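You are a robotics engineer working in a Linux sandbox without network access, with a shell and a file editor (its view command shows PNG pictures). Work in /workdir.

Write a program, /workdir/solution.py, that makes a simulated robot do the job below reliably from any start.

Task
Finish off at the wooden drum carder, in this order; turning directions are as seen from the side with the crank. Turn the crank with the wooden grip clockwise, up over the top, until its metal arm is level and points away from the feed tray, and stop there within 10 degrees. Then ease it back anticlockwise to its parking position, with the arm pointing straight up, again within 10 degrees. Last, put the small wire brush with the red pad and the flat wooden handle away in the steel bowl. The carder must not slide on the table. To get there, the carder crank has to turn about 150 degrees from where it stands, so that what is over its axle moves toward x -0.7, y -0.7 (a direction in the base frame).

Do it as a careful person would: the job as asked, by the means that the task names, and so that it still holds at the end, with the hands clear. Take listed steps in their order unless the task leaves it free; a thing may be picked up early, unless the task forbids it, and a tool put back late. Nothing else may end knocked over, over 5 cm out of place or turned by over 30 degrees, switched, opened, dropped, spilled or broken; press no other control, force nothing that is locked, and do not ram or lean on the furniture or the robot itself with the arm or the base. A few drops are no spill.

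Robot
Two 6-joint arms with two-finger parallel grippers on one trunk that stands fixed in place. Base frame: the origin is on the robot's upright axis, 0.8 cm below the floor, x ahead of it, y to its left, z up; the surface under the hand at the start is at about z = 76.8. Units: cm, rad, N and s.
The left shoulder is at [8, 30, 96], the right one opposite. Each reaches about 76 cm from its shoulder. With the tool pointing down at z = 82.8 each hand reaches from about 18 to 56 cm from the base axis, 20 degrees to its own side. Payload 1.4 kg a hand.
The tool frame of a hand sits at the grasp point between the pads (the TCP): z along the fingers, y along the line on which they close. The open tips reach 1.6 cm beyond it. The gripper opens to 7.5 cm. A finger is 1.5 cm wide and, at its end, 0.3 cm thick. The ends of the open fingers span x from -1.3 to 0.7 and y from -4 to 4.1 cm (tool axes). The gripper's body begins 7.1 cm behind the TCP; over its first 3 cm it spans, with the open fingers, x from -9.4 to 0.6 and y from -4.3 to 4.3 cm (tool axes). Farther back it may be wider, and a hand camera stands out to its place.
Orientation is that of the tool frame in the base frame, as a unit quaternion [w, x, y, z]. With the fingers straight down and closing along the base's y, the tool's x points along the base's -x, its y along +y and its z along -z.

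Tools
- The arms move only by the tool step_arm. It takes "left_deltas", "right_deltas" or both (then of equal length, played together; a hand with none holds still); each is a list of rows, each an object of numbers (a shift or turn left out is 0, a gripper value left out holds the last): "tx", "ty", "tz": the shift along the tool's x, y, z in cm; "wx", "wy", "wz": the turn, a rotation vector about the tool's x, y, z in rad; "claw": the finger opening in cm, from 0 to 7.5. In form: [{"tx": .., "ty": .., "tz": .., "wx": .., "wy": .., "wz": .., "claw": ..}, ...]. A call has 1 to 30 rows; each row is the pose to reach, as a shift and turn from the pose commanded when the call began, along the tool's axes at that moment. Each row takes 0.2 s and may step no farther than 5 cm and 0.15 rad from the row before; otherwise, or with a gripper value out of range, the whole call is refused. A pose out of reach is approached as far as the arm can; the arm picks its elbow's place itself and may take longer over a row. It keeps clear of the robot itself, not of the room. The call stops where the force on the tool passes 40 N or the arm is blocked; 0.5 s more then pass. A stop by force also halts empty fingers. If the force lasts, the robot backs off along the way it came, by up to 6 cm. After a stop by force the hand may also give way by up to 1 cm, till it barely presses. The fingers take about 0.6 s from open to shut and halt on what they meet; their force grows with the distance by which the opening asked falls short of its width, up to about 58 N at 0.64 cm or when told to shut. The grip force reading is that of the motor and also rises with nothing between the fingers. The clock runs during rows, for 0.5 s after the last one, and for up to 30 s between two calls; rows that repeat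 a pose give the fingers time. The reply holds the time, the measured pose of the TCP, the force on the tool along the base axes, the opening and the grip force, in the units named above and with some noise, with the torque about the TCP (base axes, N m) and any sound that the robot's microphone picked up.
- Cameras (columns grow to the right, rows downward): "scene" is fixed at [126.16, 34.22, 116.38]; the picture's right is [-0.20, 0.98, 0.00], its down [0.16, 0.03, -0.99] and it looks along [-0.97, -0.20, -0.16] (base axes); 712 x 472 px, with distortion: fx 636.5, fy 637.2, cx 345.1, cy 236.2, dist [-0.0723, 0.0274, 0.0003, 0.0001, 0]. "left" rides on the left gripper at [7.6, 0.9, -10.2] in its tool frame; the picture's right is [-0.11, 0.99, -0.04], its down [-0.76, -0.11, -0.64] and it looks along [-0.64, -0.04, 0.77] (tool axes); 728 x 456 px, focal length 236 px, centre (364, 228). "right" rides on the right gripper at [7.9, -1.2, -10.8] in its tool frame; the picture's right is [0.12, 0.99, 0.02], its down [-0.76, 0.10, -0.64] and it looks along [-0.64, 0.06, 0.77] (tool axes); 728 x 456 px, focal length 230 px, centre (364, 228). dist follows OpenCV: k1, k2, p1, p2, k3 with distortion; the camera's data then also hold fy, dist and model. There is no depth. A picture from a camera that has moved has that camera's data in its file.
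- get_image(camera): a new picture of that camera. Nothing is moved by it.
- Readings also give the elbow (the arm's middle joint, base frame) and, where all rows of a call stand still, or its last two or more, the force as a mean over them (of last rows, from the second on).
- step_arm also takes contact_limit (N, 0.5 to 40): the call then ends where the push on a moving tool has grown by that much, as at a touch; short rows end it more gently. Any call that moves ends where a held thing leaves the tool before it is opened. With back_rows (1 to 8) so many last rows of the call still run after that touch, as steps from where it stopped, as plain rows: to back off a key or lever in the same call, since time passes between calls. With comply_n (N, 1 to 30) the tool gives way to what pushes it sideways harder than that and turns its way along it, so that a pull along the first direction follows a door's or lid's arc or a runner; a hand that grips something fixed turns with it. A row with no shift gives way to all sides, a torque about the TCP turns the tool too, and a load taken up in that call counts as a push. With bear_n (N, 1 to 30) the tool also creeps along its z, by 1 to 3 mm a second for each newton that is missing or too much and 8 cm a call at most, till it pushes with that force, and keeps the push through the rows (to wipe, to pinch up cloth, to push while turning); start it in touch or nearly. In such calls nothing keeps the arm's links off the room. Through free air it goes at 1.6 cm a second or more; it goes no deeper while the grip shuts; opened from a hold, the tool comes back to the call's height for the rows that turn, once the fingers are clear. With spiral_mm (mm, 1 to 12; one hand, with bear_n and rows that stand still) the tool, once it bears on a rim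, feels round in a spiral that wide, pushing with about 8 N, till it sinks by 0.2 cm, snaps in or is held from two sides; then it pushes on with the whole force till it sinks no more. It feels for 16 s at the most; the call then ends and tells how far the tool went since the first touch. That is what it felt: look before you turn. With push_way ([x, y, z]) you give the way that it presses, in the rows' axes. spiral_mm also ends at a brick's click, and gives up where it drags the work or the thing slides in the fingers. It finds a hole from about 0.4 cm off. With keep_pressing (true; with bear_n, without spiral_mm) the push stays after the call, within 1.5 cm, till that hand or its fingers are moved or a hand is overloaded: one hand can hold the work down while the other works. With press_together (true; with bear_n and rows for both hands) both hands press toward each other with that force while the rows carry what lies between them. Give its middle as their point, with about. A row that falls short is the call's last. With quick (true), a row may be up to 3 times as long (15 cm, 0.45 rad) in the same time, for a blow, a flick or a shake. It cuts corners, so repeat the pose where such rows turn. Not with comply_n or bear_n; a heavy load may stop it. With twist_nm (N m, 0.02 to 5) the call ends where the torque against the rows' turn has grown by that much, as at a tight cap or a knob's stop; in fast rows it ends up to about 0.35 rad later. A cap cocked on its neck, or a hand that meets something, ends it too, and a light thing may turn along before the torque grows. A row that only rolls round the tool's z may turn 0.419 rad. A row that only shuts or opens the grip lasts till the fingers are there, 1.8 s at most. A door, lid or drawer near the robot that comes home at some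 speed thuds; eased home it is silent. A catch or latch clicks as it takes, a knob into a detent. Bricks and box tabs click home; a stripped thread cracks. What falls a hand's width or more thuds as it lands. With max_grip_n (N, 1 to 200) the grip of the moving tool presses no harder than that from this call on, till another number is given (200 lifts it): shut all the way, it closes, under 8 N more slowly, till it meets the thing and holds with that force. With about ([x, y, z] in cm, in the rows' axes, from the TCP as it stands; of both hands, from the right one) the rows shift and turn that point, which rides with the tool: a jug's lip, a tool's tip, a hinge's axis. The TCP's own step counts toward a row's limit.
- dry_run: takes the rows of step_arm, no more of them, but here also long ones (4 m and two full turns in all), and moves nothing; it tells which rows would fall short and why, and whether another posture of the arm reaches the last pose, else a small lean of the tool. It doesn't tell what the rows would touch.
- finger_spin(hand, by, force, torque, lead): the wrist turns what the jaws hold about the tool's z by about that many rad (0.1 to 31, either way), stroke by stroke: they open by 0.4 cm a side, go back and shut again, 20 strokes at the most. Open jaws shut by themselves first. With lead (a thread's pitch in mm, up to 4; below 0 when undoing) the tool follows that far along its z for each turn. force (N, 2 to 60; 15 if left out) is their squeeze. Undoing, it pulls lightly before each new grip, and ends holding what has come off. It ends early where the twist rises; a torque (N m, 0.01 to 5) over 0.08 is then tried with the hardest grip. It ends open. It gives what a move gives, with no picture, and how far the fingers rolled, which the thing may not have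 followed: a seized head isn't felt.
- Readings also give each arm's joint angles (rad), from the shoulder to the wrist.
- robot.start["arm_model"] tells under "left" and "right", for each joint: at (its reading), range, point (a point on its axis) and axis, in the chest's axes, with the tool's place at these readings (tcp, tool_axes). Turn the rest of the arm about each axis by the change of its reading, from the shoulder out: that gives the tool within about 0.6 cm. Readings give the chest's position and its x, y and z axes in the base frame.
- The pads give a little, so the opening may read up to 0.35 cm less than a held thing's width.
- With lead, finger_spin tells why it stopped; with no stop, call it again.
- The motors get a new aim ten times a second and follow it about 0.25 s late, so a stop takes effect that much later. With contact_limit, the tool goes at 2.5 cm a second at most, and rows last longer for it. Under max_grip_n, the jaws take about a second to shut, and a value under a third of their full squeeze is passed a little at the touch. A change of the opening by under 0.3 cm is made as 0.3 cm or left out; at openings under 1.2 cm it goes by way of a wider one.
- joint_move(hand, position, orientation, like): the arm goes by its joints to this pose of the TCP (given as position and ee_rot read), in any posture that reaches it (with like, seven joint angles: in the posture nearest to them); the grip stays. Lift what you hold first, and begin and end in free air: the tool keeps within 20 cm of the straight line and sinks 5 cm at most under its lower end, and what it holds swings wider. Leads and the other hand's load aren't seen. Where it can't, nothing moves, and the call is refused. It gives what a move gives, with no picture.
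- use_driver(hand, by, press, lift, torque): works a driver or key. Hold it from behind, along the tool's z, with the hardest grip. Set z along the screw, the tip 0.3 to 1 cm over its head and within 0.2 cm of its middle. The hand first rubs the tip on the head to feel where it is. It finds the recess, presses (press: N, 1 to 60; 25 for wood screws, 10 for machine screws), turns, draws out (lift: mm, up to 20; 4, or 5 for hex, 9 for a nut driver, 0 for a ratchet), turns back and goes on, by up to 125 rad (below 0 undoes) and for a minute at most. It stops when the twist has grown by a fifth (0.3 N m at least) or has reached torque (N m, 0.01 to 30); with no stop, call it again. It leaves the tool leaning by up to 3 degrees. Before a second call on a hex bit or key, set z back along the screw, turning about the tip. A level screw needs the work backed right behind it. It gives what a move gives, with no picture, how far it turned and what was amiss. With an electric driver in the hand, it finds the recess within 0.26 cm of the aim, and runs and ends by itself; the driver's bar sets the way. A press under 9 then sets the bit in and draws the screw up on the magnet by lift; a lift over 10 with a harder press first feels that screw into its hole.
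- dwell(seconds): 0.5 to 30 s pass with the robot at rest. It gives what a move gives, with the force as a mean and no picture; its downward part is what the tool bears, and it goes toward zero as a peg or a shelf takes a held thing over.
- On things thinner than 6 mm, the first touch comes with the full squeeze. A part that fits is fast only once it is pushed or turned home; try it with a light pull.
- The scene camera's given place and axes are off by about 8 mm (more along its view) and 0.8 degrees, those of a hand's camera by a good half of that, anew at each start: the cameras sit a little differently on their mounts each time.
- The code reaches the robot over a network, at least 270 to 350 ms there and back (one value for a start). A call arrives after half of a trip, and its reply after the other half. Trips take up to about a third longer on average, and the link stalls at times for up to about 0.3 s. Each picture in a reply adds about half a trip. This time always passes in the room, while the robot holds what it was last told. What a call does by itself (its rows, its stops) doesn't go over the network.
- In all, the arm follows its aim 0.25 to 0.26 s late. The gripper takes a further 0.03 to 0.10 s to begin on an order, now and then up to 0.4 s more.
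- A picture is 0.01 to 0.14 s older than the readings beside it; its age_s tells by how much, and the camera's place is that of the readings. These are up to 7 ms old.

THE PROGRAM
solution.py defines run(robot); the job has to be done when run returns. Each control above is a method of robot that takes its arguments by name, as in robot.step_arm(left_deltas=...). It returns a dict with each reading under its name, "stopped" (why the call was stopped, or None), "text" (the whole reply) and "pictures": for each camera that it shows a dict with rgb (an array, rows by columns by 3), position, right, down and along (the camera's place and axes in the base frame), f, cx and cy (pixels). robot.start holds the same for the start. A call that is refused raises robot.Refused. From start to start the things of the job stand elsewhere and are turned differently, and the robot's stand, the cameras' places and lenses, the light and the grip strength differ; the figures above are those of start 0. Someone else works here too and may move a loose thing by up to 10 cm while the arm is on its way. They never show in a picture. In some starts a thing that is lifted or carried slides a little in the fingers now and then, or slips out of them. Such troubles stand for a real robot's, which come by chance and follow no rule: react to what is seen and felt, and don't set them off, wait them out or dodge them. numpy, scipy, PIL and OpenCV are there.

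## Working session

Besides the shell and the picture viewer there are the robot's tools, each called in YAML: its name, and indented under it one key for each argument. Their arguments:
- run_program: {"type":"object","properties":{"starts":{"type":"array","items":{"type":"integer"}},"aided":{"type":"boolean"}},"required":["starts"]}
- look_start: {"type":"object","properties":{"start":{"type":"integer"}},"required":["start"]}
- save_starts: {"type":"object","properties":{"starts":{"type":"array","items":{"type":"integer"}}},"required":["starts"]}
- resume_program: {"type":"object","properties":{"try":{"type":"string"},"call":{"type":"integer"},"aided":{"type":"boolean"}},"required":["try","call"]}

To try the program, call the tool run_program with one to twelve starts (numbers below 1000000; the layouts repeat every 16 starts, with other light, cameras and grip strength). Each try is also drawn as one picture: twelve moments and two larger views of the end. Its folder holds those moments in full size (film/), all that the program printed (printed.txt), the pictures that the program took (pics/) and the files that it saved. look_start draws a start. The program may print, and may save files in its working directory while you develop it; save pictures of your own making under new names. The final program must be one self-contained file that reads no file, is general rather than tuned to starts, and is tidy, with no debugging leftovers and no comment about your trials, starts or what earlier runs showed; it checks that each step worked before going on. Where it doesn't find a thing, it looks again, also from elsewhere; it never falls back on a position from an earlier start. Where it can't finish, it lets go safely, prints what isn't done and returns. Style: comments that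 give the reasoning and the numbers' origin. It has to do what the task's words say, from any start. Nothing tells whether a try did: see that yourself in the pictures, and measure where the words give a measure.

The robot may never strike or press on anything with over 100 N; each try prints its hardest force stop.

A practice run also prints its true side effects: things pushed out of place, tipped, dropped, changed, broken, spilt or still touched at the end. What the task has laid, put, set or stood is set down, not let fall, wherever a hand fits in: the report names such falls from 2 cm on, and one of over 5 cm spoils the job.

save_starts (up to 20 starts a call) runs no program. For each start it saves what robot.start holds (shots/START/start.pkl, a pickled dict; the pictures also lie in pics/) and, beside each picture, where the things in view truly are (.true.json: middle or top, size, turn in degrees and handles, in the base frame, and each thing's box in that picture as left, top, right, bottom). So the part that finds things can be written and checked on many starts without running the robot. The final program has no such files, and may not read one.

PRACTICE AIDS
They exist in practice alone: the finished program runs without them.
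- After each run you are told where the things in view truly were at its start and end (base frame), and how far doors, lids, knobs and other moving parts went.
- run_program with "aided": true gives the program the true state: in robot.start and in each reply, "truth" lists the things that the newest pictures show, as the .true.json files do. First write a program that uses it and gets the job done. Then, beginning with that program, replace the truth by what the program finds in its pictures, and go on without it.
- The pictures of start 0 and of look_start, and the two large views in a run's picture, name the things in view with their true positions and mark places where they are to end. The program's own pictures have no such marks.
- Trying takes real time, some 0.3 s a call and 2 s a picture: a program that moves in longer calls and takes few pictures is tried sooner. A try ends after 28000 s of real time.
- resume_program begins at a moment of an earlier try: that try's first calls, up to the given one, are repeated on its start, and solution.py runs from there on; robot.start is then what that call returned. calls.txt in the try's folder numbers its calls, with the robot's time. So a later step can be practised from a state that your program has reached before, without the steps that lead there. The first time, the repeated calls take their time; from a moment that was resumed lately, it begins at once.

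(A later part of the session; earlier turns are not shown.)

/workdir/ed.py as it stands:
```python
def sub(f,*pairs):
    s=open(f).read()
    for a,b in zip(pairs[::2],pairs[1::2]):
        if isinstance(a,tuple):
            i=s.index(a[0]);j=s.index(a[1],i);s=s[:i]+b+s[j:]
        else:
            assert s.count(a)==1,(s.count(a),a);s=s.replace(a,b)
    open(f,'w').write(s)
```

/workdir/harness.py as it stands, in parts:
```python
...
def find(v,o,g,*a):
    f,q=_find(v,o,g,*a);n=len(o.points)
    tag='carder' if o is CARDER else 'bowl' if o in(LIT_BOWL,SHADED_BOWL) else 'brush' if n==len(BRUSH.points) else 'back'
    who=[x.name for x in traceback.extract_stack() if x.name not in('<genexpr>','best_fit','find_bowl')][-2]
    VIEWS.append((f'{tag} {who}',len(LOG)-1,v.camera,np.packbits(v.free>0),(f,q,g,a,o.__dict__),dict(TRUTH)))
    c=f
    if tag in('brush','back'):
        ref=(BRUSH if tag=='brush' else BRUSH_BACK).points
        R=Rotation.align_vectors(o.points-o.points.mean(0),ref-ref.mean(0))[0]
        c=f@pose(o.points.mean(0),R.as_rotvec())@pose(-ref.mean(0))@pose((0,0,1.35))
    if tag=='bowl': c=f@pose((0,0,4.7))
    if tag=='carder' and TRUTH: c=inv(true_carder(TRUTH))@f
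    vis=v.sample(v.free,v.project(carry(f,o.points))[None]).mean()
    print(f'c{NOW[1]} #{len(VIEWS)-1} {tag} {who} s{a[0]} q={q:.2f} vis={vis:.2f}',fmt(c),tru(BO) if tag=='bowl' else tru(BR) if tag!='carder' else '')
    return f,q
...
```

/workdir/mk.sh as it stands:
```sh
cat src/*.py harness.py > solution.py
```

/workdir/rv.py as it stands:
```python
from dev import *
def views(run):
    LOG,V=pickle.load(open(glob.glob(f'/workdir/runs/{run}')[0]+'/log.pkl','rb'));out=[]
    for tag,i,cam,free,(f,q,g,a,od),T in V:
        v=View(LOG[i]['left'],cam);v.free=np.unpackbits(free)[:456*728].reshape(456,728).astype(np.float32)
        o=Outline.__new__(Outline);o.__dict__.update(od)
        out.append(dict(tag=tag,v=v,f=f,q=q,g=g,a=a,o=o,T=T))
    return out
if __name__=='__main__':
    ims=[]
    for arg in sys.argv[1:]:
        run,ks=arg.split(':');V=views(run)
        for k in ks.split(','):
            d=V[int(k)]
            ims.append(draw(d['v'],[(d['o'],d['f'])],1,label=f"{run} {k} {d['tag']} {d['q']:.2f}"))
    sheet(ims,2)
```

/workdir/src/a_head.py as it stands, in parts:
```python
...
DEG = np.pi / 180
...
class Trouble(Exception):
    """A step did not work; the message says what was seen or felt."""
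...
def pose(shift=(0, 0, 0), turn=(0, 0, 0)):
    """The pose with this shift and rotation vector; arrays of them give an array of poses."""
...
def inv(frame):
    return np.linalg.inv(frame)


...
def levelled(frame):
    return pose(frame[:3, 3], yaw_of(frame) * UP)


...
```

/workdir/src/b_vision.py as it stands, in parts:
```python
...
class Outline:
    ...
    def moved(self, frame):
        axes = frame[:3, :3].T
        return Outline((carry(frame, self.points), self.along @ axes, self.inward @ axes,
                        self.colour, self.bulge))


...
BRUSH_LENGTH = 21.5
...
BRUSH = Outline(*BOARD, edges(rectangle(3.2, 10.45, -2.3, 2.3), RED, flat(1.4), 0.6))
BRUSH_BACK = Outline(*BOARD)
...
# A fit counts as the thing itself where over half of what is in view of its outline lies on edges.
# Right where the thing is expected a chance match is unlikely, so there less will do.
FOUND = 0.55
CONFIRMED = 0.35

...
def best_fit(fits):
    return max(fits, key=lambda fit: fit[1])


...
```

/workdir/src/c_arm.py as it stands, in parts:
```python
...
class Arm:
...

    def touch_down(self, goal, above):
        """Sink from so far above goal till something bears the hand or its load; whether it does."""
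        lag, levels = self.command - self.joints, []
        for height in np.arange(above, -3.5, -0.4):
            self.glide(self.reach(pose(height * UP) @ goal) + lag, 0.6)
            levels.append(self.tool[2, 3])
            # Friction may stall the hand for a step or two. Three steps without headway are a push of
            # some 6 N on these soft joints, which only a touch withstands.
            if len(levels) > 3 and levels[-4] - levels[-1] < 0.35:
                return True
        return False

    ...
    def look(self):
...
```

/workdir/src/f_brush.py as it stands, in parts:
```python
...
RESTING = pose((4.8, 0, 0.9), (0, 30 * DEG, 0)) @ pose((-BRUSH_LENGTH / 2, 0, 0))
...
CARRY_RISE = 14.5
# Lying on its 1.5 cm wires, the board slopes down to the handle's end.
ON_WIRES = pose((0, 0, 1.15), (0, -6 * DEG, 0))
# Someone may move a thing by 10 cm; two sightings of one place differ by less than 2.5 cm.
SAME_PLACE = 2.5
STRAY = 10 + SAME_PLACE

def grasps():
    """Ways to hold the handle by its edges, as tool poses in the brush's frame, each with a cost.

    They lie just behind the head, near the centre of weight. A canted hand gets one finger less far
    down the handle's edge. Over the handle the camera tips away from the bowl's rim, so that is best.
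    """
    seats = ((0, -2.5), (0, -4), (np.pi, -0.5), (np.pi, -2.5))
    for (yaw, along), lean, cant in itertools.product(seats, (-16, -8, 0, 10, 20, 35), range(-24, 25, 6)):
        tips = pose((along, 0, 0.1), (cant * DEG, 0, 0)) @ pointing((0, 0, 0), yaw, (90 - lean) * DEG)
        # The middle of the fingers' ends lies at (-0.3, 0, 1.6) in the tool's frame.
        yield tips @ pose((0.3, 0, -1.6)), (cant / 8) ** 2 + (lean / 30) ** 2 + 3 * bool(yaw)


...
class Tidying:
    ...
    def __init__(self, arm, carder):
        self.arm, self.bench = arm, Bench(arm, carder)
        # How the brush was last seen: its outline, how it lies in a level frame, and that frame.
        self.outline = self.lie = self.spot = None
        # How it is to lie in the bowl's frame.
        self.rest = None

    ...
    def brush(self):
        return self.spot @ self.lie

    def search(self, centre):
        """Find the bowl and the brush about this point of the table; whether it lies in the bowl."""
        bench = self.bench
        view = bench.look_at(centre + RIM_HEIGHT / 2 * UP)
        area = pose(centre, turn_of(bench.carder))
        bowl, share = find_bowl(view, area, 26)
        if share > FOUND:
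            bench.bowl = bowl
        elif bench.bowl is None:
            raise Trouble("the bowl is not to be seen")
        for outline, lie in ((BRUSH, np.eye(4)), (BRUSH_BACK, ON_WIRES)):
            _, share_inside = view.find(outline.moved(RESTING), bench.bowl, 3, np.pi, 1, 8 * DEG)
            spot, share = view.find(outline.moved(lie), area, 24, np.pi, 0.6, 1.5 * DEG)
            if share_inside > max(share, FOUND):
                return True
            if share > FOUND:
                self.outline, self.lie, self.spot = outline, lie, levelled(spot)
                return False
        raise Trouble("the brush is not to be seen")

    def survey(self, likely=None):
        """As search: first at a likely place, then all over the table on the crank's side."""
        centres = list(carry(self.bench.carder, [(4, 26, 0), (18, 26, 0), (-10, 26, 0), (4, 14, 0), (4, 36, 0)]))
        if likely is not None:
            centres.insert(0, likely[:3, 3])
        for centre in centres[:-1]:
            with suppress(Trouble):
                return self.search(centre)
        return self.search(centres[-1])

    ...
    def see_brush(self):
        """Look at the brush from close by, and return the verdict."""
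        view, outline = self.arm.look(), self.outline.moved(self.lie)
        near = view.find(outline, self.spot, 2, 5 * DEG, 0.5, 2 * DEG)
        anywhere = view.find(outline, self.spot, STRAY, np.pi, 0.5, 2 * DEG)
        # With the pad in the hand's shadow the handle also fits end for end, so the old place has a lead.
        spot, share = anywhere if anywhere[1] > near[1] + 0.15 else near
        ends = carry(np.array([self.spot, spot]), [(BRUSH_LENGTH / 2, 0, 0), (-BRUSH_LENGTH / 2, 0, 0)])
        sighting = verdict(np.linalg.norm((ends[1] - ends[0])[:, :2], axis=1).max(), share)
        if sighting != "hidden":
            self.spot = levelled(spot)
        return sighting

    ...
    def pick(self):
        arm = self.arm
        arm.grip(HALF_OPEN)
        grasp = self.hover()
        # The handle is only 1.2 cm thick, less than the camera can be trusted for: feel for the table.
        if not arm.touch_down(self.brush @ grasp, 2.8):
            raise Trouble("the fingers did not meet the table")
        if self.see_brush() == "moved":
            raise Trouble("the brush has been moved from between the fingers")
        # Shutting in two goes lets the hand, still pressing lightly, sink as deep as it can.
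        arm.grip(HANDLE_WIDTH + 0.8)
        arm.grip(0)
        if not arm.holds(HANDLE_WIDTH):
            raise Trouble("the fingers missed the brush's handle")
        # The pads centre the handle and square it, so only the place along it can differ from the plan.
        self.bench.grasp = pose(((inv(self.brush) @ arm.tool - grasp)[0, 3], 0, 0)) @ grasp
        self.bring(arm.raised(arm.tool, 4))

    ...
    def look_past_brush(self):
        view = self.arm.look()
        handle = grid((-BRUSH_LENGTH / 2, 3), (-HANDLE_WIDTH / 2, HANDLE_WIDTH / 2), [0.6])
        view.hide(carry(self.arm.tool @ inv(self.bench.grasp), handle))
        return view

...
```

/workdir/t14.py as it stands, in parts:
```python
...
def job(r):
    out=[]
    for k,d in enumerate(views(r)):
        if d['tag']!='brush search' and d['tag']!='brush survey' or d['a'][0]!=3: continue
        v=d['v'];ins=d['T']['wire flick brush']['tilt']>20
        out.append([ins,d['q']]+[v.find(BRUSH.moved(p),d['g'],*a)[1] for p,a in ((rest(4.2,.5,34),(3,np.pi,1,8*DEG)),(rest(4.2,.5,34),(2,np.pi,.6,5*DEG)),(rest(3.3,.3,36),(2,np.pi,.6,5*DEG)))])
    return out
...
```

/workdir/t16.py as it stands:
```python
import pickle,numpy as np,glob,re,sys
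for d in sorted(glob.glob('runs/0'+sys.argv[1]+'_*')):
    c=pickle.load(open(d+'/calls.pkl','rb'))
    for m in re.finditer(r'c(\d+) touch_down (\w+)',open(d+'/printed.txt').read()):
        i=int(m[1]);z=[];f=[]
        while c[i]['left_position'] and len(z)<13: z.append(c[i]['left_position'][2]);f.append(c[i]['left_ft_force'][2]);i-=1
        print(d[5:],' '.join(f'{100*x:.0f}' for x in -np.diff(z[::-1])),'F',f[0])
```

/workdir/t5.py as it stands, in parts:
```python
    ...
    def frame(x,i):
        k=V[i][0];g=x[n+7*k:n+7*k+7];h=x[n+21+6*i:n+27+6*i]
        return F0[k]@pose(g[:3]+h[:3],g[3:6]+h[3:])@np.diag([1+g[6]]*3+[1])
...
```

run_program:
  starts: [64,65,66,67,68,69,70,71,72,73,74,75]
  aided: true

```text
start 64: the program ran to its end; ended at 197 s after 113 calls; force stops 0; side effects: none; picture: runs/014_start64/film.png
truly, at the start (base frame, cm): carder crank middle [66.7, -0.7, 91.6], turned to -100.0 degrees (shut 0.0, open 360.0); wire flick brush middle [42.2, 8.6, 78.1], turned -148.0 degrees; steel mixing bowl middle [58.2, 26.3, 81.5], turned -148.0 degrees; doffer pin middle [33.0, -39.5, 77.7], turned 10.0 degrees; white packing brush middle [55.0, -29.8, 79.6], turned -60.0 degrees; flat screwdriver middle [26.7, -55.5, 78.4], turned 4.0 degrees; wooden crank grip middle [66.0, 6.9, 94.5], turned to -0.0 degrees (shut 0.0, open 360.0); carding drum middle [75.6, -11.8, 90.3], turned to -100.0 degrees (shut 0.0, open 360.0)
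truly, at the end (base frame, cm): carder crank middle [65.2, -2.4, 92.9], turned to -38.7 degrees (shut 0.0, open 360.0); wire flick brush middle [62.7, 28.1, 84.7], turned -153.0 degrees; steel mixing bowl middle [58.2, 26.3, 81.5], turned -148.0 degrees; doffer pin middle [33.0, -39.5, 77.7], turned 10.0 degrees; flat screwdriver middle [26.7, -55.5, 78.4], turned 4.0 degrees; wooden crank grip middle [60.9, 1.4, 98.8], turned to -63.7 degrees (shut 0.0, open 360.0); sponge middle [5.0, -76.0, 92.2]; white packing brush middle [55.0, -29.8, 79.6], turned -60.0 degrees
truly, parts that move: carder crank turns from 0 (shut) to 360 (open) degrees: -100 at the start, -100 to 50 on the way, -38.7 at the end; wooden crank grip turns from 0 (shut) to 360 (open) degrees: -0 at the start, -150.8 to -0 on the way, -63.7 at the end; carding drum turns from 0 (shut) to 360 (open) degrees: -100 at the start, -100 to 50 on the way, -38.7 at the end; kitchen scale tare button slides from 0 (shut) to 2 (open) mm: -0 at the start, -0 to -0 on the way, -0 at the end; small carding roller turns from 0 (shut) to 360 (open) degrees: 26.8 at the start, -13.4 to 26.8 on the way, 10.4 at the end

start 65: the program ran to its end; ended at 185 s after 107 calls; force stops 0; side effects: none; picture: runs/014_start65/film.png
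truly, at the start (base frame, cm): carder crank middle [57.6, -17.3, 91.0], turned to -100.0 degrees (shut 0.0, open 360.0); wire flick brush middle [34.2, -4.7, 77.5], turned -138.0 degrees; steel mixing bowl middle [52.2, 9.0, 80.9], turned -143.0 degrees; white packing brush middle [43.2, -42.9, 79.0], turned -43.0 degrees; carding drum middle [65.3, -29.3, 89.7], turned to -100.0 degrees (shut 0.0, open 360.0); doffer pin middle [33.0, -53.3, 77.1], turned -21.0 degrees; wooden crank grip middle [57.7, -9.6, 93.9], turned to -0.0 degrees (shut 0.0, open 360.0); idler pulley middle [67.3, -46.0, 89.7], turned to 95.9 degrees (shut 0.0, open 360.0); drum carder middle [76.3, -20.8, 88.0], turned -139.0 degrees; small carding roller middle [79.6, -22.2, 90.7], turned to 26.8 degrees (shut 0.0, open 360.0)
truly, at the end (base frame, cm): carder crank middle [55.9, -18.8, 92.3], turned to -38.3 degrees (shut 0.0, open 360.0); wire flick brush middle [54.6, 12.9, 84.0], turned -122.0 degrees; steel mixing bowl middle [52.2, 8.9, 80.9], turned -143.0 degrees; doffer pin middle [33.0, -53.3, 77.1], turned -21.0 degrees; white packing brush middle [43.2, -42.9, 79.0], turned -43.0 degrees; wooden crank grip middle [52.0, -14.6, 98.2], turned to -63.9 degrees (shut 0.0, open 360.0); flat screwdriver middle [6.1, -62.5, 77.6], turned -35.0 degrees; idler pulley middle [67.3, -46.0, 89.7], turned to 36.8 degrees (shut 0.0, open 360.0); carding drum middle [65.3, -29.3, 89.8], turned to -38.3 degrees (shut 0.0, open 360.0)
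truly, parts that move: carder crank turns from 0 (shut) to 360 (open) degrees: -100 at the start, -100.4 to 49.1 on the way, -38.3 at the end; carding drum turns from 0 (shut) to 360 (open) degrees: -100 at the start, -100.4 to 49.1 on the way, -38.3 at the end; wooden crank grip turns from 0 (shut) to 360 (open) degrees: -0 at the start, -150.7 to -0 on the way, -63.9 at the end; idler pulley turns from 0 (shut) to 360 (open) degrees: 95.9 at the start, -47.1 to 96.3 on the way, 36.8 at the end; small carding roller turns from 0 (shut) to 360 (open) degrees: 26.8 at the start, -13.2 to 26.9 on the way, 10.3 at the end

start 66: the program ran to its end; ended at 197 s after 107 calls; force stops 0; side effects: none; picture: runs/014_start66/film.png
truly, at the start (base frame, cm): carder crank middle [67.7, -11.3, 90.7], turned to -100.0 degrees (shut 0.0, open 360.0); wire flick brush middle [43.0, 1.4, 77.3], turned -119.0 degrees; steel mixing bowl middle [60.6, 14.6, 80.6], turned -155.0 degrees; doffer pin middle [38.7, -45.4, 76.8], turned 0.0 degrees; white packing brush middle [54.3, -38.6, 78.7], turned -70.0 degrees; carding drum middle [75.5, -23.2, 89.4], turned to -100.0 degrees (shut 0.0, open 360.0); wooden crank grip middle [67.8, -3.6, 93.7], turned to -0.0 degrees (shut 0.0, open 360.0); flat screwdriver middle [15.2, -62.2, 77.6], turned -117.0 degrees
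truly, at the end (base frame, cm): carder crank middle [66.0, -12.8, 92.0], turned to -38.7 degrees (shut 0.0, open 360.0); wire flick brush middle [61.0, 9.9, 83.7], turned 93.0 degrees; steel mixing bowl middle [60.6, 14.6, 80.6], turned -155.0 degrees; doffer pin middle [38.7, -45.4, 76.8], turned 0.0 degrees; flat screwdriver middle [15.2, -62.2, 77.6], turned -117.0 degrees; wooden crank grip middle [62.1, -8.7, 97.9], turned to -64.6 degrees (shut 0.0, open 360.0); white packing brush middle [54.3, -38.6, 78.7], turned -70.0 degrees; sponge middle [-0.8, -80.5, 91.4]
truly, parts that move: carder crank turns from 0 (shut) to 360 (open) degrees: -100 at the start, -100 to 48.7 on the way, -38.7 at the end; carding drum turns from 0 (shut) to 360 (open) degrees: -100 at the start, -100 to 48.7 on the way, -38.7 at the end; wooden crank grip turns from 0 (shut) to 360 (open) degrees: -0 at the start, -150.3 to -0 on the way, -64.6 at the end; small carding roller turns from 0 (shut) to 360 (open) degrees: 26.8 at the start, -13.1 to 26.8 on the way, 10.4 at the end

start 67: the program ran to its end; ended at 188 s after 111 calls; force stops 0; side effects: none; picture: runs/014_start67/film.png
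truly, at the start (base frame, cm): carder crank middle [58.7, -11.9, 91.3], turned to -100.0 degrees (shut 0.0, open 360.0); wire flick brush middle [33.7, -2.2, 77.8], turned -122.0 degrees; steel mixing bowl middle [48.3, 14.3, 81.2], turned -145.0 degrees; white packing brush middle [46.9, -39.8, 79.2], turned -28.0 degrees; doffer pin middle [30.3, -48.7, 77.4], turned -2.0 degrees; carding drum middle [67.9, -22.7, 89.9], turned to -100.0 degrees (shut 0.0, open 360.0); wooden crank grip middle [57.7, -4.3, 94.2], turned to -0.0 degrees (shut 0.0, open 360.0); drum carder middle [77.7, -12.8, 88.2], turned -131.0 degrees; small carding roller middle [81.1, -13.7, 91.0], turned to 26.8 degrees (shut 0.0, open 360.0)
truly, at the end (base frame, cm): carder crank middle [57.1, -13.7, 92.5], turned to -37.8 degrees (shut 0.0, open 360.0); wire flick brush middle [50.4, 18.1, 84.2], turned -120.0 degrees; steel mixing bowl middle [48.1, 14.1, 81.2], turned -143.0 degrees; doffer pin middle [30.3, -48.7, 77.4], turned -2.0 degrees; flat screwdriver middle [19.7, -69.7, 78.0], turned -1.0 degrees; white packing brush middle [46.9, -39.8, 79.2], turned -28.0 degrees; wooden crank grip middle [52.7, -10.1, 98.5], turned to -65.2 degrees (shut 0.0, open 360.0)
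truly, parts that move: carder crank turns from 0 (shut) to 360 (open) degrees: -100 at the start, -100.3 to 49.1 on the way, -37.8 at the end; carding drum turns from 0 (shut) to 360 (open) degrees: -100 at the start, -100.3 to 49.1 on the way, -37.8 at the end; wooden crank grip turns from 0 (shut) to 360 (open) degrees: -0 at the start, -150.2 to 0.1 on the way, -65.2 at the end; small carding roller turns from 0 (shut) to 360 (open) degrees: 26.8 at the start, -13.2 to 26.9 on the way, 10.1 at the end

start 68: the program ran to its end; ended at 240 s after 136 calls; force stops 0; side effects: none; picture: runs/014_start68/film.png
truly, at the start (base frame, cm): carder crank middle [62.2, -13.4, 91.6], turned to -100.0 degrees (shut 0.0, open 360.0); wire flick brush middle [38.3, -3.3, 78.1], turned -134.0 degrees; steel mixing bowl middle [55.3, 13.1, 81.5], turned -141.0 degrees; doffer pin middle [38.5, -48.8, 77.7], turned -31.0 degrees; white packing brush middle [49.0, -40.8, 79.5], turned -58.0 degrees; carding drum middle [70.8, -24.7, 90.3], turned to -100.0 degrees (shut 0.0, open 360.0); wooden crank grip middle [61.7, -5.7, 94.5], turned to -0.0 degrees (shut 0.0, open 360.0); flat screwdriver middle [15.8, -60.7, 78.3], turned -48.0 degrees; drum carder middle [81.1, -15.4, 88.5], turned -134.0 degrees
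truly, at the end (base frame, cm): carder crank middle [60.6, -15.0, 92.9], turned to -38.3 degrees (shut 0.0, open 360.0); wire flick brush middle [57.8, 17.1, 84.6], turned -122.0 degrees; steel mixing bowl middle [55.4, 13.0, 81.5], turned -140.0 degrees; doffer pin middle [38.5, -48.8, 77.7], turned -31.0 degrees; flat screwdriver middle [15.8, -60.7, 78.3], turned -48.0 degrees; white packing brush middle [49.0, -40.8, 79.5], turned -58.0 degrees; wooden crank grip middle [56.4, -11.2, 98.8], turned to -64.2 degrees (shut 0.0, open 360.0)
truly, parts that move: carder crank turns from 0 (shut) to 360 (open) degrees: -100 at the start, -100.1 to 49.2 on the way, -38.3 at the end; carding drum turns from 0 (shut) to 360 (open) degrees: -100 at the start, -100.1 to 49.2 on the way, -38.3 at the end; wooden crank grip turns from 0 (shut) to 360 (open) degrees: -0 at the start, -149.7 to -0 on the way, -64.2 at the end; small carding roller turns from 0 (shut) to 360 (open) degrees: 26.8 at the start, -13.2 to 26.9 on the way, 10.3 at the end

start 69: the program ran to its end; ended at 194 s after 110 calls; force stops 0; side effects: none; picture: runs/014_start69/film.png
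truly, at the start (base frame, cm): carder crank middle [56.5, -21.4, 90.6], turned to -100.0 degrees (shut 0.0, open 360.0); wire flick brush middle [33.1, -9.3, 77.1], turned -137.0 degrees; steel mixing bowl middle [51.8, 5.2, 80.5], turned -154.0 degrees; white packing brush middle [39.9, -47.7, 78.5], turned -49.0 degrees; carding drum middle [63.8, -33.6, 89.3], turned to -100.0 degrees (shut 0.0, open 360.0); wooden crank grip middle [56.9, -13.8, 93.5], turned to -0.0 degrees (shut 0.0, open 360.0); idler pulley middle [65.2, -50.4, 89.3], turned to 95.9 degrees (shut 0.0, open 360.0); drum carder middle [75.1, -25.5, 87.5], turned -141.0 degrees; small carding roller middle [78.3, -27.0, 90.3], turned to 26.8 degrees (shut 0.0, open 360.0)
truly, at the end (base frame, cm): carder crank middle [54.7, -22.9, 91.9], turned to -39.0 degrees (shut 0.0, open 360.0); wire flick brush middle [55.2, 8.3, 83.5], turned -139.0 degrees; steel mixing bowl middle [51.8, 5.2, 80.5], turned -153.0 degrees; doffer pin middle [27.7, -61.5, 76.6], turned -32.0 degrees; white packing brush middle [39.9, -47.7, 78.5], turned -49.0 degrees; flat screwdriver middle [9.9, -62.3, 77.3], turned -107.0 degrees; wooden crank grip middle [51.1, -18.5, 97.8], turned to -64.1 degrees (shut 0.0, open 360.0); idler pulley middle [65.2, -50.4, 89.3], turned to 37.4 degrees (shut 0.0, open 360.0); carding drum middle [63.7, -33.6, 89.4], turned to -39.0 degrees (shut 0.0, open 360.0)
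truly, parts that move: carder crank turns from 0 (shut) to 360 (open) degrees: -100 at the start, -100.6 to 48.7 on the way, -39 at the end; carding drum turns from 0 (shut) to 360 (open) degrees: -100 at the start, -100.6 to 48.7 on the way, -39 at the end; wooden crank grip turns from 0 (shut) to 360 (open) degrees: -0 at the start, -150.2 to -0 on the way, -64.1 at the end; idler pulley turns from 0 (shut) to 360 (open) degrees: 95.9 at the start, -46.7 to 96.5 on the way, 37.4 at the end; small carding roller turns from 0 (shut) to 360 (open) degrees: 26.8 at the start, -13.1 to 27 on the way, 10.5 at the end

start 70: the program ran to its end; ended at 184 s after 104 calls; force stops 0; side effects: none; picture: runs/014_start70/film.png
truly, at the start (base frame, cm): carder crank middle [62.9, -10.4, 90.6], turned to -100.0 degrees (shut 0.0, open 360.0); wire flick brush middle [39.7, 0.9, 77.1], turned -133.0 degrees; steel mixing bowl middle [56.3, 17.3, 80.5], turned -150.0 degrees; white packing brush middle [47.2, -37.9, 78.6], turned -85.0 degrees; doffer pin middle [28.3, -43.4, 76.6], turned -73.0 degrees; carding drum middle [70.6, -22.4, 89.3], turned to -100.0 degrees (shut 0.0, open 360.0); idler pulley middle [72.5, -39.1, 89.3], turned to 95.9 degrees (shut 0.0, open 360.0); wooden crank grip middle [63.1, -2.8, 93.5], turned to -0.0 degrees (shut 0.0, open 360.0); flat screwdriver middle [11.7, -52.7, 77.3], turned -38.0 degrees
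truly, at the end (base frame, cm): carder crank middle [61.2, -11.9, 91.9], turned to -37.8 degrees (shut 0.0, open 360.0); wire flick brush middle [58.6, 21.2, 83.6], turned -121.0 degrees; steel mixing bowl middle [56.3, 17.2, 80.5], turned -149.0 degrees; doffer pin middle [28.3, -43.4, 76.6], turned -73.0 degrees; flat screwdriver middle [11.7, -52.7, 77.3], turned -38.0 degrees; white packing brush middle [47.2, -37.9, 78.6], turned -85.0 degrees; wooden crank grip middle [57.3, -7.8, 97.8], turned to -65.6 degrees (shut 0.0, open 360.0); kitchen scale tare button middle [28.6, -83.2, 77.7], slid to -0.0 (shut 0.0, open 0.2)
truly, parts that move: carder crank turns from 0 (shut) to 360 (open) degrees: -100 at the start, -100.8 to 48.8 on the way, -37.8 at the end; carding drum turns from 0 (shut) to 360 (open) degrees: -100 at the start, -100.8 to 48.8 on the way, -37.8 at the end; idler pulley turns from 0 (shut) to 360 (open) degrees: 95.9 at the start, -46.8 to 96.7 on the way, 36.3 at the end; wooden crank grip turns from 0 (shut) to 360 (open) degrees: -0 at the start, -150 to -0 on the way, -65.6 at the end; small carding roller turns from 0 (shut) to 360 (open) degrees: 26.8 at the start, -13.1 to 27 on the way, 10.1 at the end; kitchen scale tare button slides from 0 (shut) to 2 (open) mm: -0 at the start, -0 to -0 on the way, -0 at the end

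start 71: the program ran to its end; ended at 189 s after 105 calls; force stops 0; side effects: none; picture: runs/014_start71/film.png
truly, at the start (base frame, cm): carder crank middle [65.7, -13.6, 90.5], turned to -100.0 degrees (shut 0.0, open 360.0); wire flick brush middle [41.3, 0.5, 77.0], turned -131.0 degrees; steel mixing bowl middle [60.5, 13.7, 80.4], turned -130.0 degrees; doffer pin middle [28.4, -49.1, 76.6], turned -111.0 degrees; white packing brush middle [50.8, -39.0, 78.4], turned -39.0 degrees; carding drum middle [73.0, -25.8, 89.2], turned to -100.0 degrees (shut 0.0, open 360.0); wooden crank grip middle [66.1, -6.0, 93.4], turned to -0.0 degrees (shut 0.0, open 360.0); flat screwdriver middle [12.8, -56.1, 77.1], turned -119.0 degrees
truly, at the end (base frame, cm): carder crank middle [63.9, -15.1, 91.8], turned to -38.3 degrees (shut 0.0, open 360.0); wire flick brush middle [62.6, 17.7, 83.4], turned -118.0 degrees; steel mixing bowl middle [60.4, 13.7, 80.4], turned -128.0 degrees; doffer pin middle [28.4, -49.1, 76.6], turned -111.0 degrees; flat screwdriver middle [12.8, -56.1, 77.1], turned -119.0 degrees; wooden crank grip middle [60.2, -10.8, 97.7], turned to -63.9 degrees (shut 0.0, open 360.0); white packing brush middle [50.8, -39.0, 78.4], turned -39.0 degrees
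truly, parts that move: carder crank turns from 0 (shut) to 360 (open) degrees: -100 at the start, -100 to 49.6 on the way, -38.3 at the end; carding drum turns from 0 (shut) to 360 (open) degrees: -100 at the start, -100 to 49.6 on the way, -38.3 at the end; wooden crank grip turns from 0 (shut) to 360 (open) degrees: -0 at the start, -149.6 to -0 on the way, -63.9 at the end; small carding roller turns from 0 (shut) to 360 (open) degrees: 26.8 at the start, -13.3 to 26.8 on the way, 10.3 at the end

start 72: the program ran to its end; ended at 199 s after 114 calls; force stops 0; side effects: none; picture: runs/014_start72/film.png
truly, at the start (base frame, cm): carder crank middle [58.2, -26.5, 90.5], turned to -100.0 degrees (shut 0.0, open 360.0); wire flick brush middle [34.4, -14.0, 77.1], turned -136.0 degrees; steel mixing bowl middle [51.6, 1.0, 80.4], turned -149.0 degrees; wooden crank grip middle [58.6, -18.8, 93.5], turned to -0.0 degrees (shut 0.0, open 360.0); carding drum middle [65.5, -38.7, 89.2], turned to -100.0 degrees (shut 0.0, open 360.0); white packing brush middle [42.8, -52.4, 78.5], turned -42.0 degrees; doffer pin middle [20.7, -57.2, 76.7], turned -55.0 degrees; drum carder middle [76.8, -30.6, 87.5], turned -141.0 degrees; idler pulley middle [66.9, -55.5, 89.2], turned to 95.9 degrees (shut 0.0, open 360.0); small carding roller middle [80.0, -32.1, 90.3], turned to 26.8 degrees (shut 0.0, open 360.0)
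truly, at the end (base frame, cm): carder crank middle [56.4, -28.0, 91.8], turned to -37.9 degrees (shut 0.0, open 360.0); wire flick brush middle [54.9, 4.2, 83.5], turned -136.0 degrees; steel mixing bowl middle [51.6, 1.0, 80.4], turned -148.0 degrees; doffer pin middle [20.7, -57.2, 76.7], turned -55.0 degrees; white packing brush middle [42.8, -52.4, 78.5], turned -42.0 degrees; wooden crank grip middle [52.6, -23.7, 97.7], turned to -63.6 degrees (shut 0.0, open 360.0); flat screwdriver middle [4.9, -72.4, 77.3], turned -87.0 degrees; carding drum middle [65.4, -38.7, 89.3], turned to -37.9 degrees (shut 0.0, open 360.0)
truly, parts that move: carder crank turns from 0 (shut) to 360 (open) degrees: -100 at the start, -100 to 50.3 on the way, -37.9 at the end; wooden crank grip turns from 0 (shut) to 360 (open) degrees: -0 at the start, -150.1 to -0 on the way, -63.6 at the end; carding drum turns from 0 (shut) to 360 (open) degrees: -100 at the start, -100 to 50.3 on the way, -37.9 at the end; idler pulley turns from 0 (shut) to 360 (open) degrees: 95.9 at the start, -48.3 to 95.9 on the way, 36.3 at the end; small carding roller turns from 0 (shut) to 360 (open) degrees: 26.8 at the start, -13.5 to 26.8 on the way, 10.2 at the end

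start 73: the program ran to its end; ended at 187 s after 109 calls; force stops 0; side effects: none; picture: runs/014_start73/film.png
truly, at the start (base frame, cm): carder crank middle [63.9, -8.7, 91.5], turned to -100.0 degrees (shut 0.0, open 360.0); wire flick brush middle [39.4, -0.2, 78.0], turned -121.0 degrees; steel mixing bowl middle [54.8, 16.5, 81.4], turned -121.0 degrees; doffer pin middle [34.5, -45.0, 77.5], turned -32.0 degrees; white packing brush middle [52.0, -36.5, 79.5], turned -38.0 degrees; carding drum middle [73.0, -19.6, 90.2], turned to -100.0 degrees (shut 0.0, open 360.0); wooden crank grip middle [63.0, -1.1, 94.4], turned to -0.0 degrees (shut 0.0, open 360.0)
truly, at the end (base frame, cm): carder crank middle [62.3, -10.5, 92.8], turned to -38.5 degrees (shut 0.0, open 360.0); wire flick brush middle [57.1, 20.4, 84.4], turned -121.0 degrees; steel mixing bowl middle [54.8, 16.4, 81.4], turned -120.0 degrees; doffer pin middle [34.5, -45.0, 77.5], turned -32.0 degrees; flat screwdriver middle [19.7, -57.2, 78.3], turned -17.0 degrees; wooden crank grip middle [58.0, -6.8, 98.7], turned to -64.0 degrees (shut 0.0, open 360.0); white packing brush middle [52.0, -36.5, 79.5], turned -38.0 degrees
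truly, parts that move: carder crank turns from 0 (shut) to 360 (open) degrees: -100 at the start, -100 to 49.8 on the way, -38.5 at the end; carding drum turns from 0 (shut) to 360 (open) degrees: -100 at the start, -100 to 49.8 on the way, -38.5 at the end; wooden crank grip turns from 0 (shut) to 360 (open) degrees: -0 at the start, -150.2 to -0 on the way, -64 at the end; small carding roller turns from 0 (shut) to 360 (open) degrees: 26.8 at the start, -13.4 to 26.8 on the way, 10.3 at the end

start 74: the program ran to its end; ended at 192 s after 104 calls; force stops 0; side effects: none; picture: runs/014_start74/film.png
truly, at the start (base frame, cm): carder crank middle [60.7, -13.1, 90.6], turned to -100.0 degrees (shut 0.0, open 360.0); wire flick brush middle [35.8, -4.8, 77.2], turned -128.0 degrees; steel mixing bowl middle [51.2, 11.8, 80.5], turned -148.0 degrees; white packing brush middle [50.9, -42.4, 78.6], turned -19.0 degrees; doffer pin middle [41.1, -57.4, 76.8], turned -1.0 degrees; carding drum middle [70.1, -23.8, 89.3], turned to -100.0 degrees (shut 0.0, open 360.0); wooden crank grip middle [59.7, -5.5, 93.6], turned to -0.0 degrees (shut 0.0, open 360.0); drum carder middle [79.8, -13.8, 87.6], turned -130.0 degrees
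truly, at the end (base frame, cm): carder crank middle [59.2, -14.9, 91.9], turned to -38.0 degrees (shut 0.0, open 360.0); wire flick brush middle [53.5, 15.7, 83.6], turned -120.0 degrees; steel mixing bowl middle [51.2, 11.8, 80.5], turned -147.0 degrees; doffer pin middle [41.1, -57.4, 76.8], turned -1.0 degrees; wooden crank grip middle [54.8, -11.4, 97.9], turned to -64.5 degrees (shut 0.0, open 360.0); flat screwdriver middle [16.8, -73.4, 77.3], turned -80.0 degrees; white packing brush middle [50.9, -42.4, 78.6], turned -19.0 degrees
truly, parts that move: carder crank turns from 0 (shut) to 360 (open) degrees: -100 at the start, -100 to 49.6 on the way, -38 at the end; carding drum turns from 0 (shut) to 360 (open) degrees: -100 at the start, -100 to 49.6 on the way, -38 at the end; wooden crank grip turns from 0 (shut) to 360 (open) degrees: -0 at the start, -150.2 to -0 on the way, -64.5 at the end; small carding roller turns from 0 (shut) to 360 (open) degrees: 26.8 at the start, -13.3 to 26.8 on the way, 10.2 at the end

start 75: the program ran to its end; ended at 203 s after 114 calls; force stops 0; side effects: none; picture: runs/014_start75/film.png
truly, at the start (base frame, cm): carder crank middle [64.7, 2.0, 90.0], turned to -100.0 degrees (shut 0.0, open 360.0); wire flick brush middle [39.8, 9.1, 76.6], turned -125.0 degrees; steel mixing bowl middle [53.6, 27.5, 79.9], turned -138.0 degrees; doffer pin middle [40.9, -33.1, 76.1], turned -43.0 degrees; white packing brush middle [55.3, -26.9, 78.0], turned -37.0 degrees; wooden crank grip middle [63.5, 9.6, 93.0], turned to -0.0 degrees (shut 0.0, open 360.0); flat screwdriver middle [23.8, -58.8, 76.8], turned -10.0 degrees; carding drum middle [74.4, -8.4, 88.7], turned to -100.0 degrees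 (shut 0.0, open 360.0)
truly, at the end (base frame, cm): carder crank middle [63.3, 0.2, 91.3], turned to -38.7 degrees (shut 0.0, open 360.0); wire flick brush middle [54.8, 31.8, 83.0], turned -105.0 degrees; steel mixing bowl middle [53.5, 27.4, 79.9], turned -139.0 degrees; flat screwdriver middle [23.8, -58.8, 76.8], turned -10.0 degrees; doffer pin middle [40.9, -33.1, 76.1], turned -43.0 degrees; wooden crank grip middle [58.8, 3.7, 97.2], turned to -63.1 degrees (shut 0.0, open 360.0); sponge middle [8.5, -77.6, 90.6]; kitchen scale tare button middle [43.8, -75.8, 77.1], slid to -0.0 (shut 0.0, open 0.2); white packing brush middle [55.3, -26.9, 78.0], turned -37.0 degrees
truly, parts that move: carder crank turns from 0 (shut) to 360 (open) degrees: -100 at the start, -100.3 to 49.2 on the way, -38.7 at the end; wooden crank grip turns from 0 (shut) to 360 (open) degrees: -0 at the start, -150.1 to -0 on the way, -63.1 at the end; carding drum turns from 0 (shut) to 360 (open) degrees: -100 at the start, -100.3 to 49.2 on the way, -38.7 at the end; kitchen scale tare button slides from 0 (shut) to 2 (open) mm: -0 at the start, -0 to -0 on the way, -0 at the end; small carding roller turns from 0 (shut) to 360 (open) degrees: 26.8 at the start, -13.2 to 26.9 on the way, 10.4 at the end
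```

```bash
cd /workdir && python3 su.py 014 | cut -c1-200 | grep -v "MOVED brush.* 8[2-5]\.[0-9]\]$"; python3 t16.py 14
```

```text
014_start64 first_sight 87 | find_87 88 | see 89 87 80 79 78 79 85 | bowl search 86 82 | brush search 84 90 | brush 86 81 80 | bowl 80 66 70 72
   crank .56/.29(-.5) .63/.26(+.0) .64/.33(-1.1) .66/.37(+.5) .65/.37(+.6) .68/.27(+.0) .68/.27(-.3) piv 0 -1 10 11 11 16 touch T-0.18 T1.31  [ 0. 0.15 0.37 5.12 -0.41 -0.48]
014_start65 first_sight 88 | find_86 87 | see 86 87 73 74 74 79 85 | bowl search 84 81 | brush search 89 81 | brush 82 75 86 86 71 | bowl 87 34 75 74
   crank .60/.37(+.7) .67/.29(+.5) .67/.40(+.0) .68/.37(-.1) .68/.36(+.0) .69/.26(+.0) .67/.28(-.1) piv 4 4 2 1 1 0 touch T0.85 T1.22  [-0. 0.25 -0.15 -3.05 1.54 -1.87]
      c64 MOVED brush [34.2, -4.7, 77.5] [39.9, -11.5, 77.5]
014_start66 first_sight 88 | find_88 88 | see 88 82 68 77 78 67 75 | bowl search 85 78 | brush search 86 90 | brush 85 76 85 73 61 | bowl 76 62 78 81
   crank .50/.28(+.4) .63/.21(-1.5) .62/.25(-.9) .55/.26(+.0) .55/.28(-.1) .63/.21(-.2) .63/.23(-.3) piv -0 -1 -1 -1 -1 -0 touch T1.5 T1.65  [0. 0.55 0.14 0.54 1.25 5.03]
      c64 MOVED brush [43.0, 1.4, 77.3] [38.8, 5.6, 77.3]
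014_start67 first_sight 89 | find_88 86 | see 85 85 77 78 77 77 81 | bowl search 79 74 | brush search 85 85 | brush 86 84 78 68 45 | bowl 82 26 34 75
   crank .46/.23(+.6) .53/.19(+.6) .56/.29(-1.8) .57/.28(+.5) .56/.29(+.5) .58/.19(+.2) .59/.20(-.3) piv -0 0 -0 -0 -1 -0 touch T0.34 T0.71  [ 0. -0.01 -0.09 -1.92 0.27 2.02]
      c64 MOVED brush [33.7, -2.2, 77.8] [33.7, 3.4, 77.8]
014_start68 first_sight 88 | find_88 88 | see 88 87 79 78 78 80 87 | bowl search 80 74 69 | brush search 88 84 81 | brush 82 82 69 83 83 64 | bowl 64 52 69 76
   crank .50/.26(-.7) .60/.25(-.4) .60/.28(-.5) .59/.33(+.0) .59/.34(-.2) .61/.21(-.2) .62/.21(-.1) piv -0 6 5 2 1 1 -0 touch T0.11 T0.45 T0.88  [-0. 0.31 0.04 -2.78 2.44 0.52]
      c84 STOPPED stopped in row 8 (left hand): the held thing left the tool;  TRUE [44.1, -3.3, 78.1] -112.0 0
014_start69 first_sight 88 | find_88 82 | see 81 82 79 73 74 68 80 | bowl search 78 81 | brush search 88 89 | brush 87 85 73 | bowl 69 32 35 71
   crank .57/.24(-.1) .63/.27(+.0) .62/.30(+.5) .61/.33(+.4) .61/.35(+.5) .66/.23(+.1) .65/.24(-.2) piv -0 -0 -0 -0 -0 -0 touch T-0.88 T0.56  [ 0. 0.09 0.12 0.87 -0.38 0.67]
      c81 MOVED brush [33.1, -9.3, 77.1] [33.6, -10.1, 77.1]
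014_start70 first_sight 88 | find_88 85 | see 85 83 81 76 76 71 78 | bowl search 90 83 | brush search 88 74 | brush 83 87 73 | bowl 75 27 63 61
   crank .50/.24(-1.0) .58/.22(-.1) .58/.29(-.7) .60/.28(-.1) .60/.29(-.1) .62/.24(+.2) .62/.21(+.2) piv -0 -1 -1 -1 -1 -1 touch T0.64 T1.26  [-0. 0.42 0.19 0.47 1.13 1.29]
014_start71 first_sight 87 | find_88 87 | see 89 75 75 75 75 63 73 | bowl search 79 80 | brush search 89 87 | brush 83 82 79 | bowl 72 56 72 78
   crank .50/.27(+.1) .64/.22(-2.1) .57/.24(-.9) .60/.27(+.1) .60/.27(+.1) .58/.22(-.1) .64/.23(+.0) piv 9 9 3 3 3 1 touch T0.82 T1.19  [-0. 0.1 -0.2 -2.88 -0.31 0.04]
014_start72 first_sight 89 | find_88 89 | see 89 75 75 73 75 64 73 | bowl search 88 85 | brush search 89 84 | brush 86 73 89 79 65 | bowl 82 67 75 76
   crank .46/.23(-.4) .58/.19(-1.8) .50/.21(-.8) .55/.21(+.0) .55/.21(+.0) .52/.20(+.1) .58/.18(+.0) piv -2 -2 1 1 1 1 touch T0.29 T0.49  [-0. 0.6 0.4 0.22 -0.4 0.65]
      c62 MOVED brush [34.4, -14.0, 77.1] [29.3, -16.2, 77.1]
014_start73 first_sight 88 | find_87 86 | see 86 84 78 77 76 74 76 | bowl search 80 82 | brush search 89 83 | brush 84 87 74 | bowl 87 58 71 80
   crank .48/.25(-.2) .58/.23(-.5) .60/.30(-1.4) .59/.29(+.3) .59/.29(+.3) .62/.21(-.1) .62/.22(-.2) piv -1 -1 -1 -1 -1 -1 touch T0.61 T1.35  [ 0. 0.15 -0.21 -2.44 0.87 -1.14]
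014_start74 first_sight 87 | find_87 87 | see 87 85 80 74 73 70 80 | bowl search 87 72 | brush search 84 81 | brush 76 69 86 83 66 | bowl 87 38 38 70
   crank .45/.25(-.4) .54/.20(-.3) .57/.30(-.8) .54/.32(-.1) .54/.32(-.1) .59/.21(+.1) .59/.19(-.4) piv -1 -1 -1 -1 -1 -1 touch T1.2 T1.61  [0. 0.58 0.39 0.26 1.02 0.72]
      c62 MOVED brush [35.8, -4.8, 77.2] [29.8, -4.4, 77.2]
014_start75 first_sight 88 | find_89 78 | see 78 77 74 73 69 67 67 | bowl search 81 88 | brush search 86 74 | brush 84 75 69 71 51 | bowl 84 59 70 68
   crank .47/.22(-.2) .57/.21(-.3) .56/.28(-.6) .56/.26(+.2) .56/.27(+.2) .58/.20(-.1) .57/.24(-.4) piv 0 0 -1 -1 -0 -0 touch T0.03 T0.43  [-0. 0.07 -0.06 -2.58 0.13 -2.12]
      c66 MOVED brush [39.8, 9.1, 76.6] [44.5, 11.9, 76.6]
014_start64 130 38 42 50 36 37 41 41 25 5 5 3 F 5.9
014_start64 3 36 1 18 17 18 19 10 32 15 12 11 F 9.0
014_start65 149 22 48 51 45 31 4 1 F 4.7
014_start65 25 19 41 31 39 37 8 14 4 F 5.6
014_start66 15 142 30 54 36 22 3 1 F 6.9
014_start66 13 44 39 38 13 3 -1 F 2.9
014_start67 148 21 44 50 41 39 42 13 3 1 F 8.0
014_start67 25 40 36 44 37 35 33 1 7 1 F 5.0
014_start68 145 61 40 39 32 42 33 42 1 2 2 F 7.4
014_start68 142 54 42 25 33 44 32 25 3 2 F 5.8
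014_start68 15 25 40 40 29 36 50 13 3 6 F 3.5
014_start69 42 59 21 34 37 39 35 51 29 8 5 1 F 5.7
014_start69 35 27 16 34 44 25 24 36 12 7 2 F 3.3
014_start70 142 45 40 42 38 38 35 4 1 F 5.8
014_start70 16 30 40 36 28 40 7 4 6 F 3.7
014_start71 136 41 33 39 48 46 10 -0 2 F 6.2
014_start71 12 41 24 43 38 42 27 2 -2 F 3.3
014_start72 34 47 30 61 29 29 39 41 35 8 2 2 F 6.1
014_start72 31 20 36 72 7 39 21 46 14 4 -2 F 6.1
014_start73 29 119 32 53 31 41 43 31 2 3 3 F 6.2
014_start73 43 5 60 14 30 39 8 2 3 F 4.5
014_start74 135 48 46 35 45 17 2 3 F 6.4
014_start74 24 31 33 47 18 26 3 2 F 3.9
014_start75 35 48 31 40 40 44 37 15 2 1 F 6.7
014_start75 9 34 40 41 44 41 39 33 4 2 2 F 4.8
```

```bash
cd /workdir && export OMP_NUM_THREADS=1 && rm -rf src_014 && cp -r src src_014 && python3 - <<'E'
from ed import sub
sub('src/b_vision.py',
'''# Right where the thing is expected a chance match is unlikely, so there less will do.
FOUND = 0.55
''','''# Right where the thing is expected a chance match is unlikely, so there less will do; with three
# quarters no other explanation need be tried.
PLAIN = 0.75
FOUND = 0.55
''')
sub('src/c_arm.py',
"def touch_down(self, goal, above):","def touch_down(self, goal, above, below=3.5):",
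'"""Sink from so far above goal till something bears the hand or its load; whether it does."""',
'"""Sink from so far above goal to so far below, till the hand or its load is borne; whether it is."""',
"np.arange(above, -3.5, -0.4)","np.arange(above, -below, -0.4)")
sub('src/f_brush.py',
("# Lying on its 1.5 cm wires","# Someone may move"),"",
"def grasps():",'''class Lie:
    """A way for the brush to lie: its outline, its pose in a level frame, and how sure its tilt is."""

    def __init__(self, outline, brush, tilt_sd):
        self.outline, self.brush, self.tilt_sd = outline.moved(brush), brush, tilt_sd

    def find(self, view, guess, spread, yaw_spread=np.pi):
        spot, share = view.find(self.outline, guess, spread, yaw_spread, 0.6, self.tilt_sd)
        return levelled(spot), share


def sloped(degrees):
    """The brush's pose with its head down by so much and its lower end on the table."""
    return pose((0, 0, BRUSH_LENGTH / 2 * abs(np.sin(degrees * DEG))), (0, degrees * DEG, 0))


# The brush lies on its back or, head up, on its 1.5 cm wires. Fallen from the fingers, it may also
# lean with its handle on the bowl's rim; the rim's height makes that 26 degrees or more.
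LYING = [Lie(BRUSH, sloped(0), 2 * DEG), Lie(BRUSH_BACK, sloped(-6), 2 * DEG)]
LEANING = [Lie(BRUSH, sloped(degrees), 5 * DEG) for degrees in (32, 45, 58)]
IN_BOWL = Lie(BRUSH, RESTING, 8 * DEG)


def grasps():''',
'''        # How the brush was last seen: its outline, how it lies in a level frame, and that frame.
        self.outline = self.lie = self.spot = None
''','''        # How the brush was last seen to lie, and in which level frame.
        self.lie = self.spot = None
''',
"return self.spot @ self.lie\n","return self.spot @ self.lie.brush\n",
("        for outline, lie in ((BRUSH, np.eye(4))","\n    def survey"),
'''        fits = [(*IN_BOWL.find(view, bench.bowl, 3), IN_BOWL)]
        for lie in LYING + LEANING:
            if best_fit(fits)[1] < PLAIN:
                fits.append((*lie.find(view, area, 24), lie))
        self.spot, share, self.lie = best_fit(fits)
        if share < FOUND:
            raise Trouble("the brush is not to be seen")
        # Only from within can the pad's middle come this near the bowl's axis.
        pad = inv(bench.bowl) @ self.brush @ pose((7, 0, 0))
        return np.linalg.norm(pad[:2, 3]) < 6
''',
("        view, outline = self.arm.look(), self.outline","        # With the pad in the hand"),
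'''        view = self.arm.look()
        near, anywhere = self.lie.find(view, self.spot, 2, 5 * DEG), self.lie.find(view, self.spot, STRAY)
''',
"            self.spot = levelled(spot)\n        return sighting","            self.spot = spot\n        return sighting",
("        # The handle is only 1.2 cm thick","            raise Trouble(\"the fingers did not meet"),
'''        # The handle is only 1.2 cm thick, less than the camera can be trusted for: reach well past it,
        # or down to the table where it lies on that.
        if self.lie in LEANING:
            arm.touch_down(self.brush @ grasp, 2.8, 1.5)
        elif not arm.touch_down(self.brush @ grasp, 2.8):
''')
sub('harness.py',"'find_bowl')][-2]","'find_bowl','find')][-1]")
E
sh mk.sh; cat > t17.py <<'E'
from rv import *
from multiprocessing import Pool
def job(r):
    out=[];V=views(r)
    for k,d in enumerate(V):
        if d['tag']!='brush search' and d['tag']!='brush survey' or d['a'][0]!=3: continue
        v=d['v'];t=d['T']['wire flick brush']['tilt'];area=V[k-1]['g'];bowl=d['g']
        F=[(*IN_BOWL.find(v,bowl,3),IN_BOWL)]+[(*l.find(v,area,24),l) for l in LYING+LEANING]
        out.append([t]+[f[1] for f in F]+[np.linalg.norm((inv(bowl)@f[0]@f[2].brush@pose((7,0,0)))[:2,3]) for f in F])
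        if len(out)>3: break
    return out
R=[x[5:] for x in sorted(glob.glob('runs/01[134]*'))]
a=np.concatenate([x for x in Pool(2).map(job,R) if x]);np.set_printoptions(precision=2,suppress=True,linewidth=200)
t=a[:,0]
for nm,m in (('flat',t<10),('in',(t>20)&(t<160)),('down',t>160)):
    print(nm,m.sum(),'min',a[m,1:7].min(0),'max',a[m,1:7].max(0),'best',np.bincount(a[m,1:7].argmax(1)),'dist',np.sort(a[m,7:][np.arange(m.sum()),a[m,1:7].argmax(1)])[[0,-2,-1]])
E
time python3 t17.py
```

```text
flat 25 min [0.15 0.75 0.3  0.34 0.26 0.26] max [0.32 0.9  0.87 0.75 0.6  0.66] best [ 0 24  1] dist [26.86 30.88 30.97]
in 21 min [0.6  0.4  0.41 0.5  0.5  0.45] max [0.9  0.67 0.66 0.89 0.89 0.85] best [14  0  0  2  5] dist [ 0.14  1.03 25.27]
down 5 min [0.19 0.47 0.6  0.3  0.3  0.4 ] max [0.27 0.53 0.64 0.49 0.37 0.52] best [0 0 5] dist [31.93 35.65 35.79]
real	2m11.266s
user	4m7.444s
sys	0m11.398s
```

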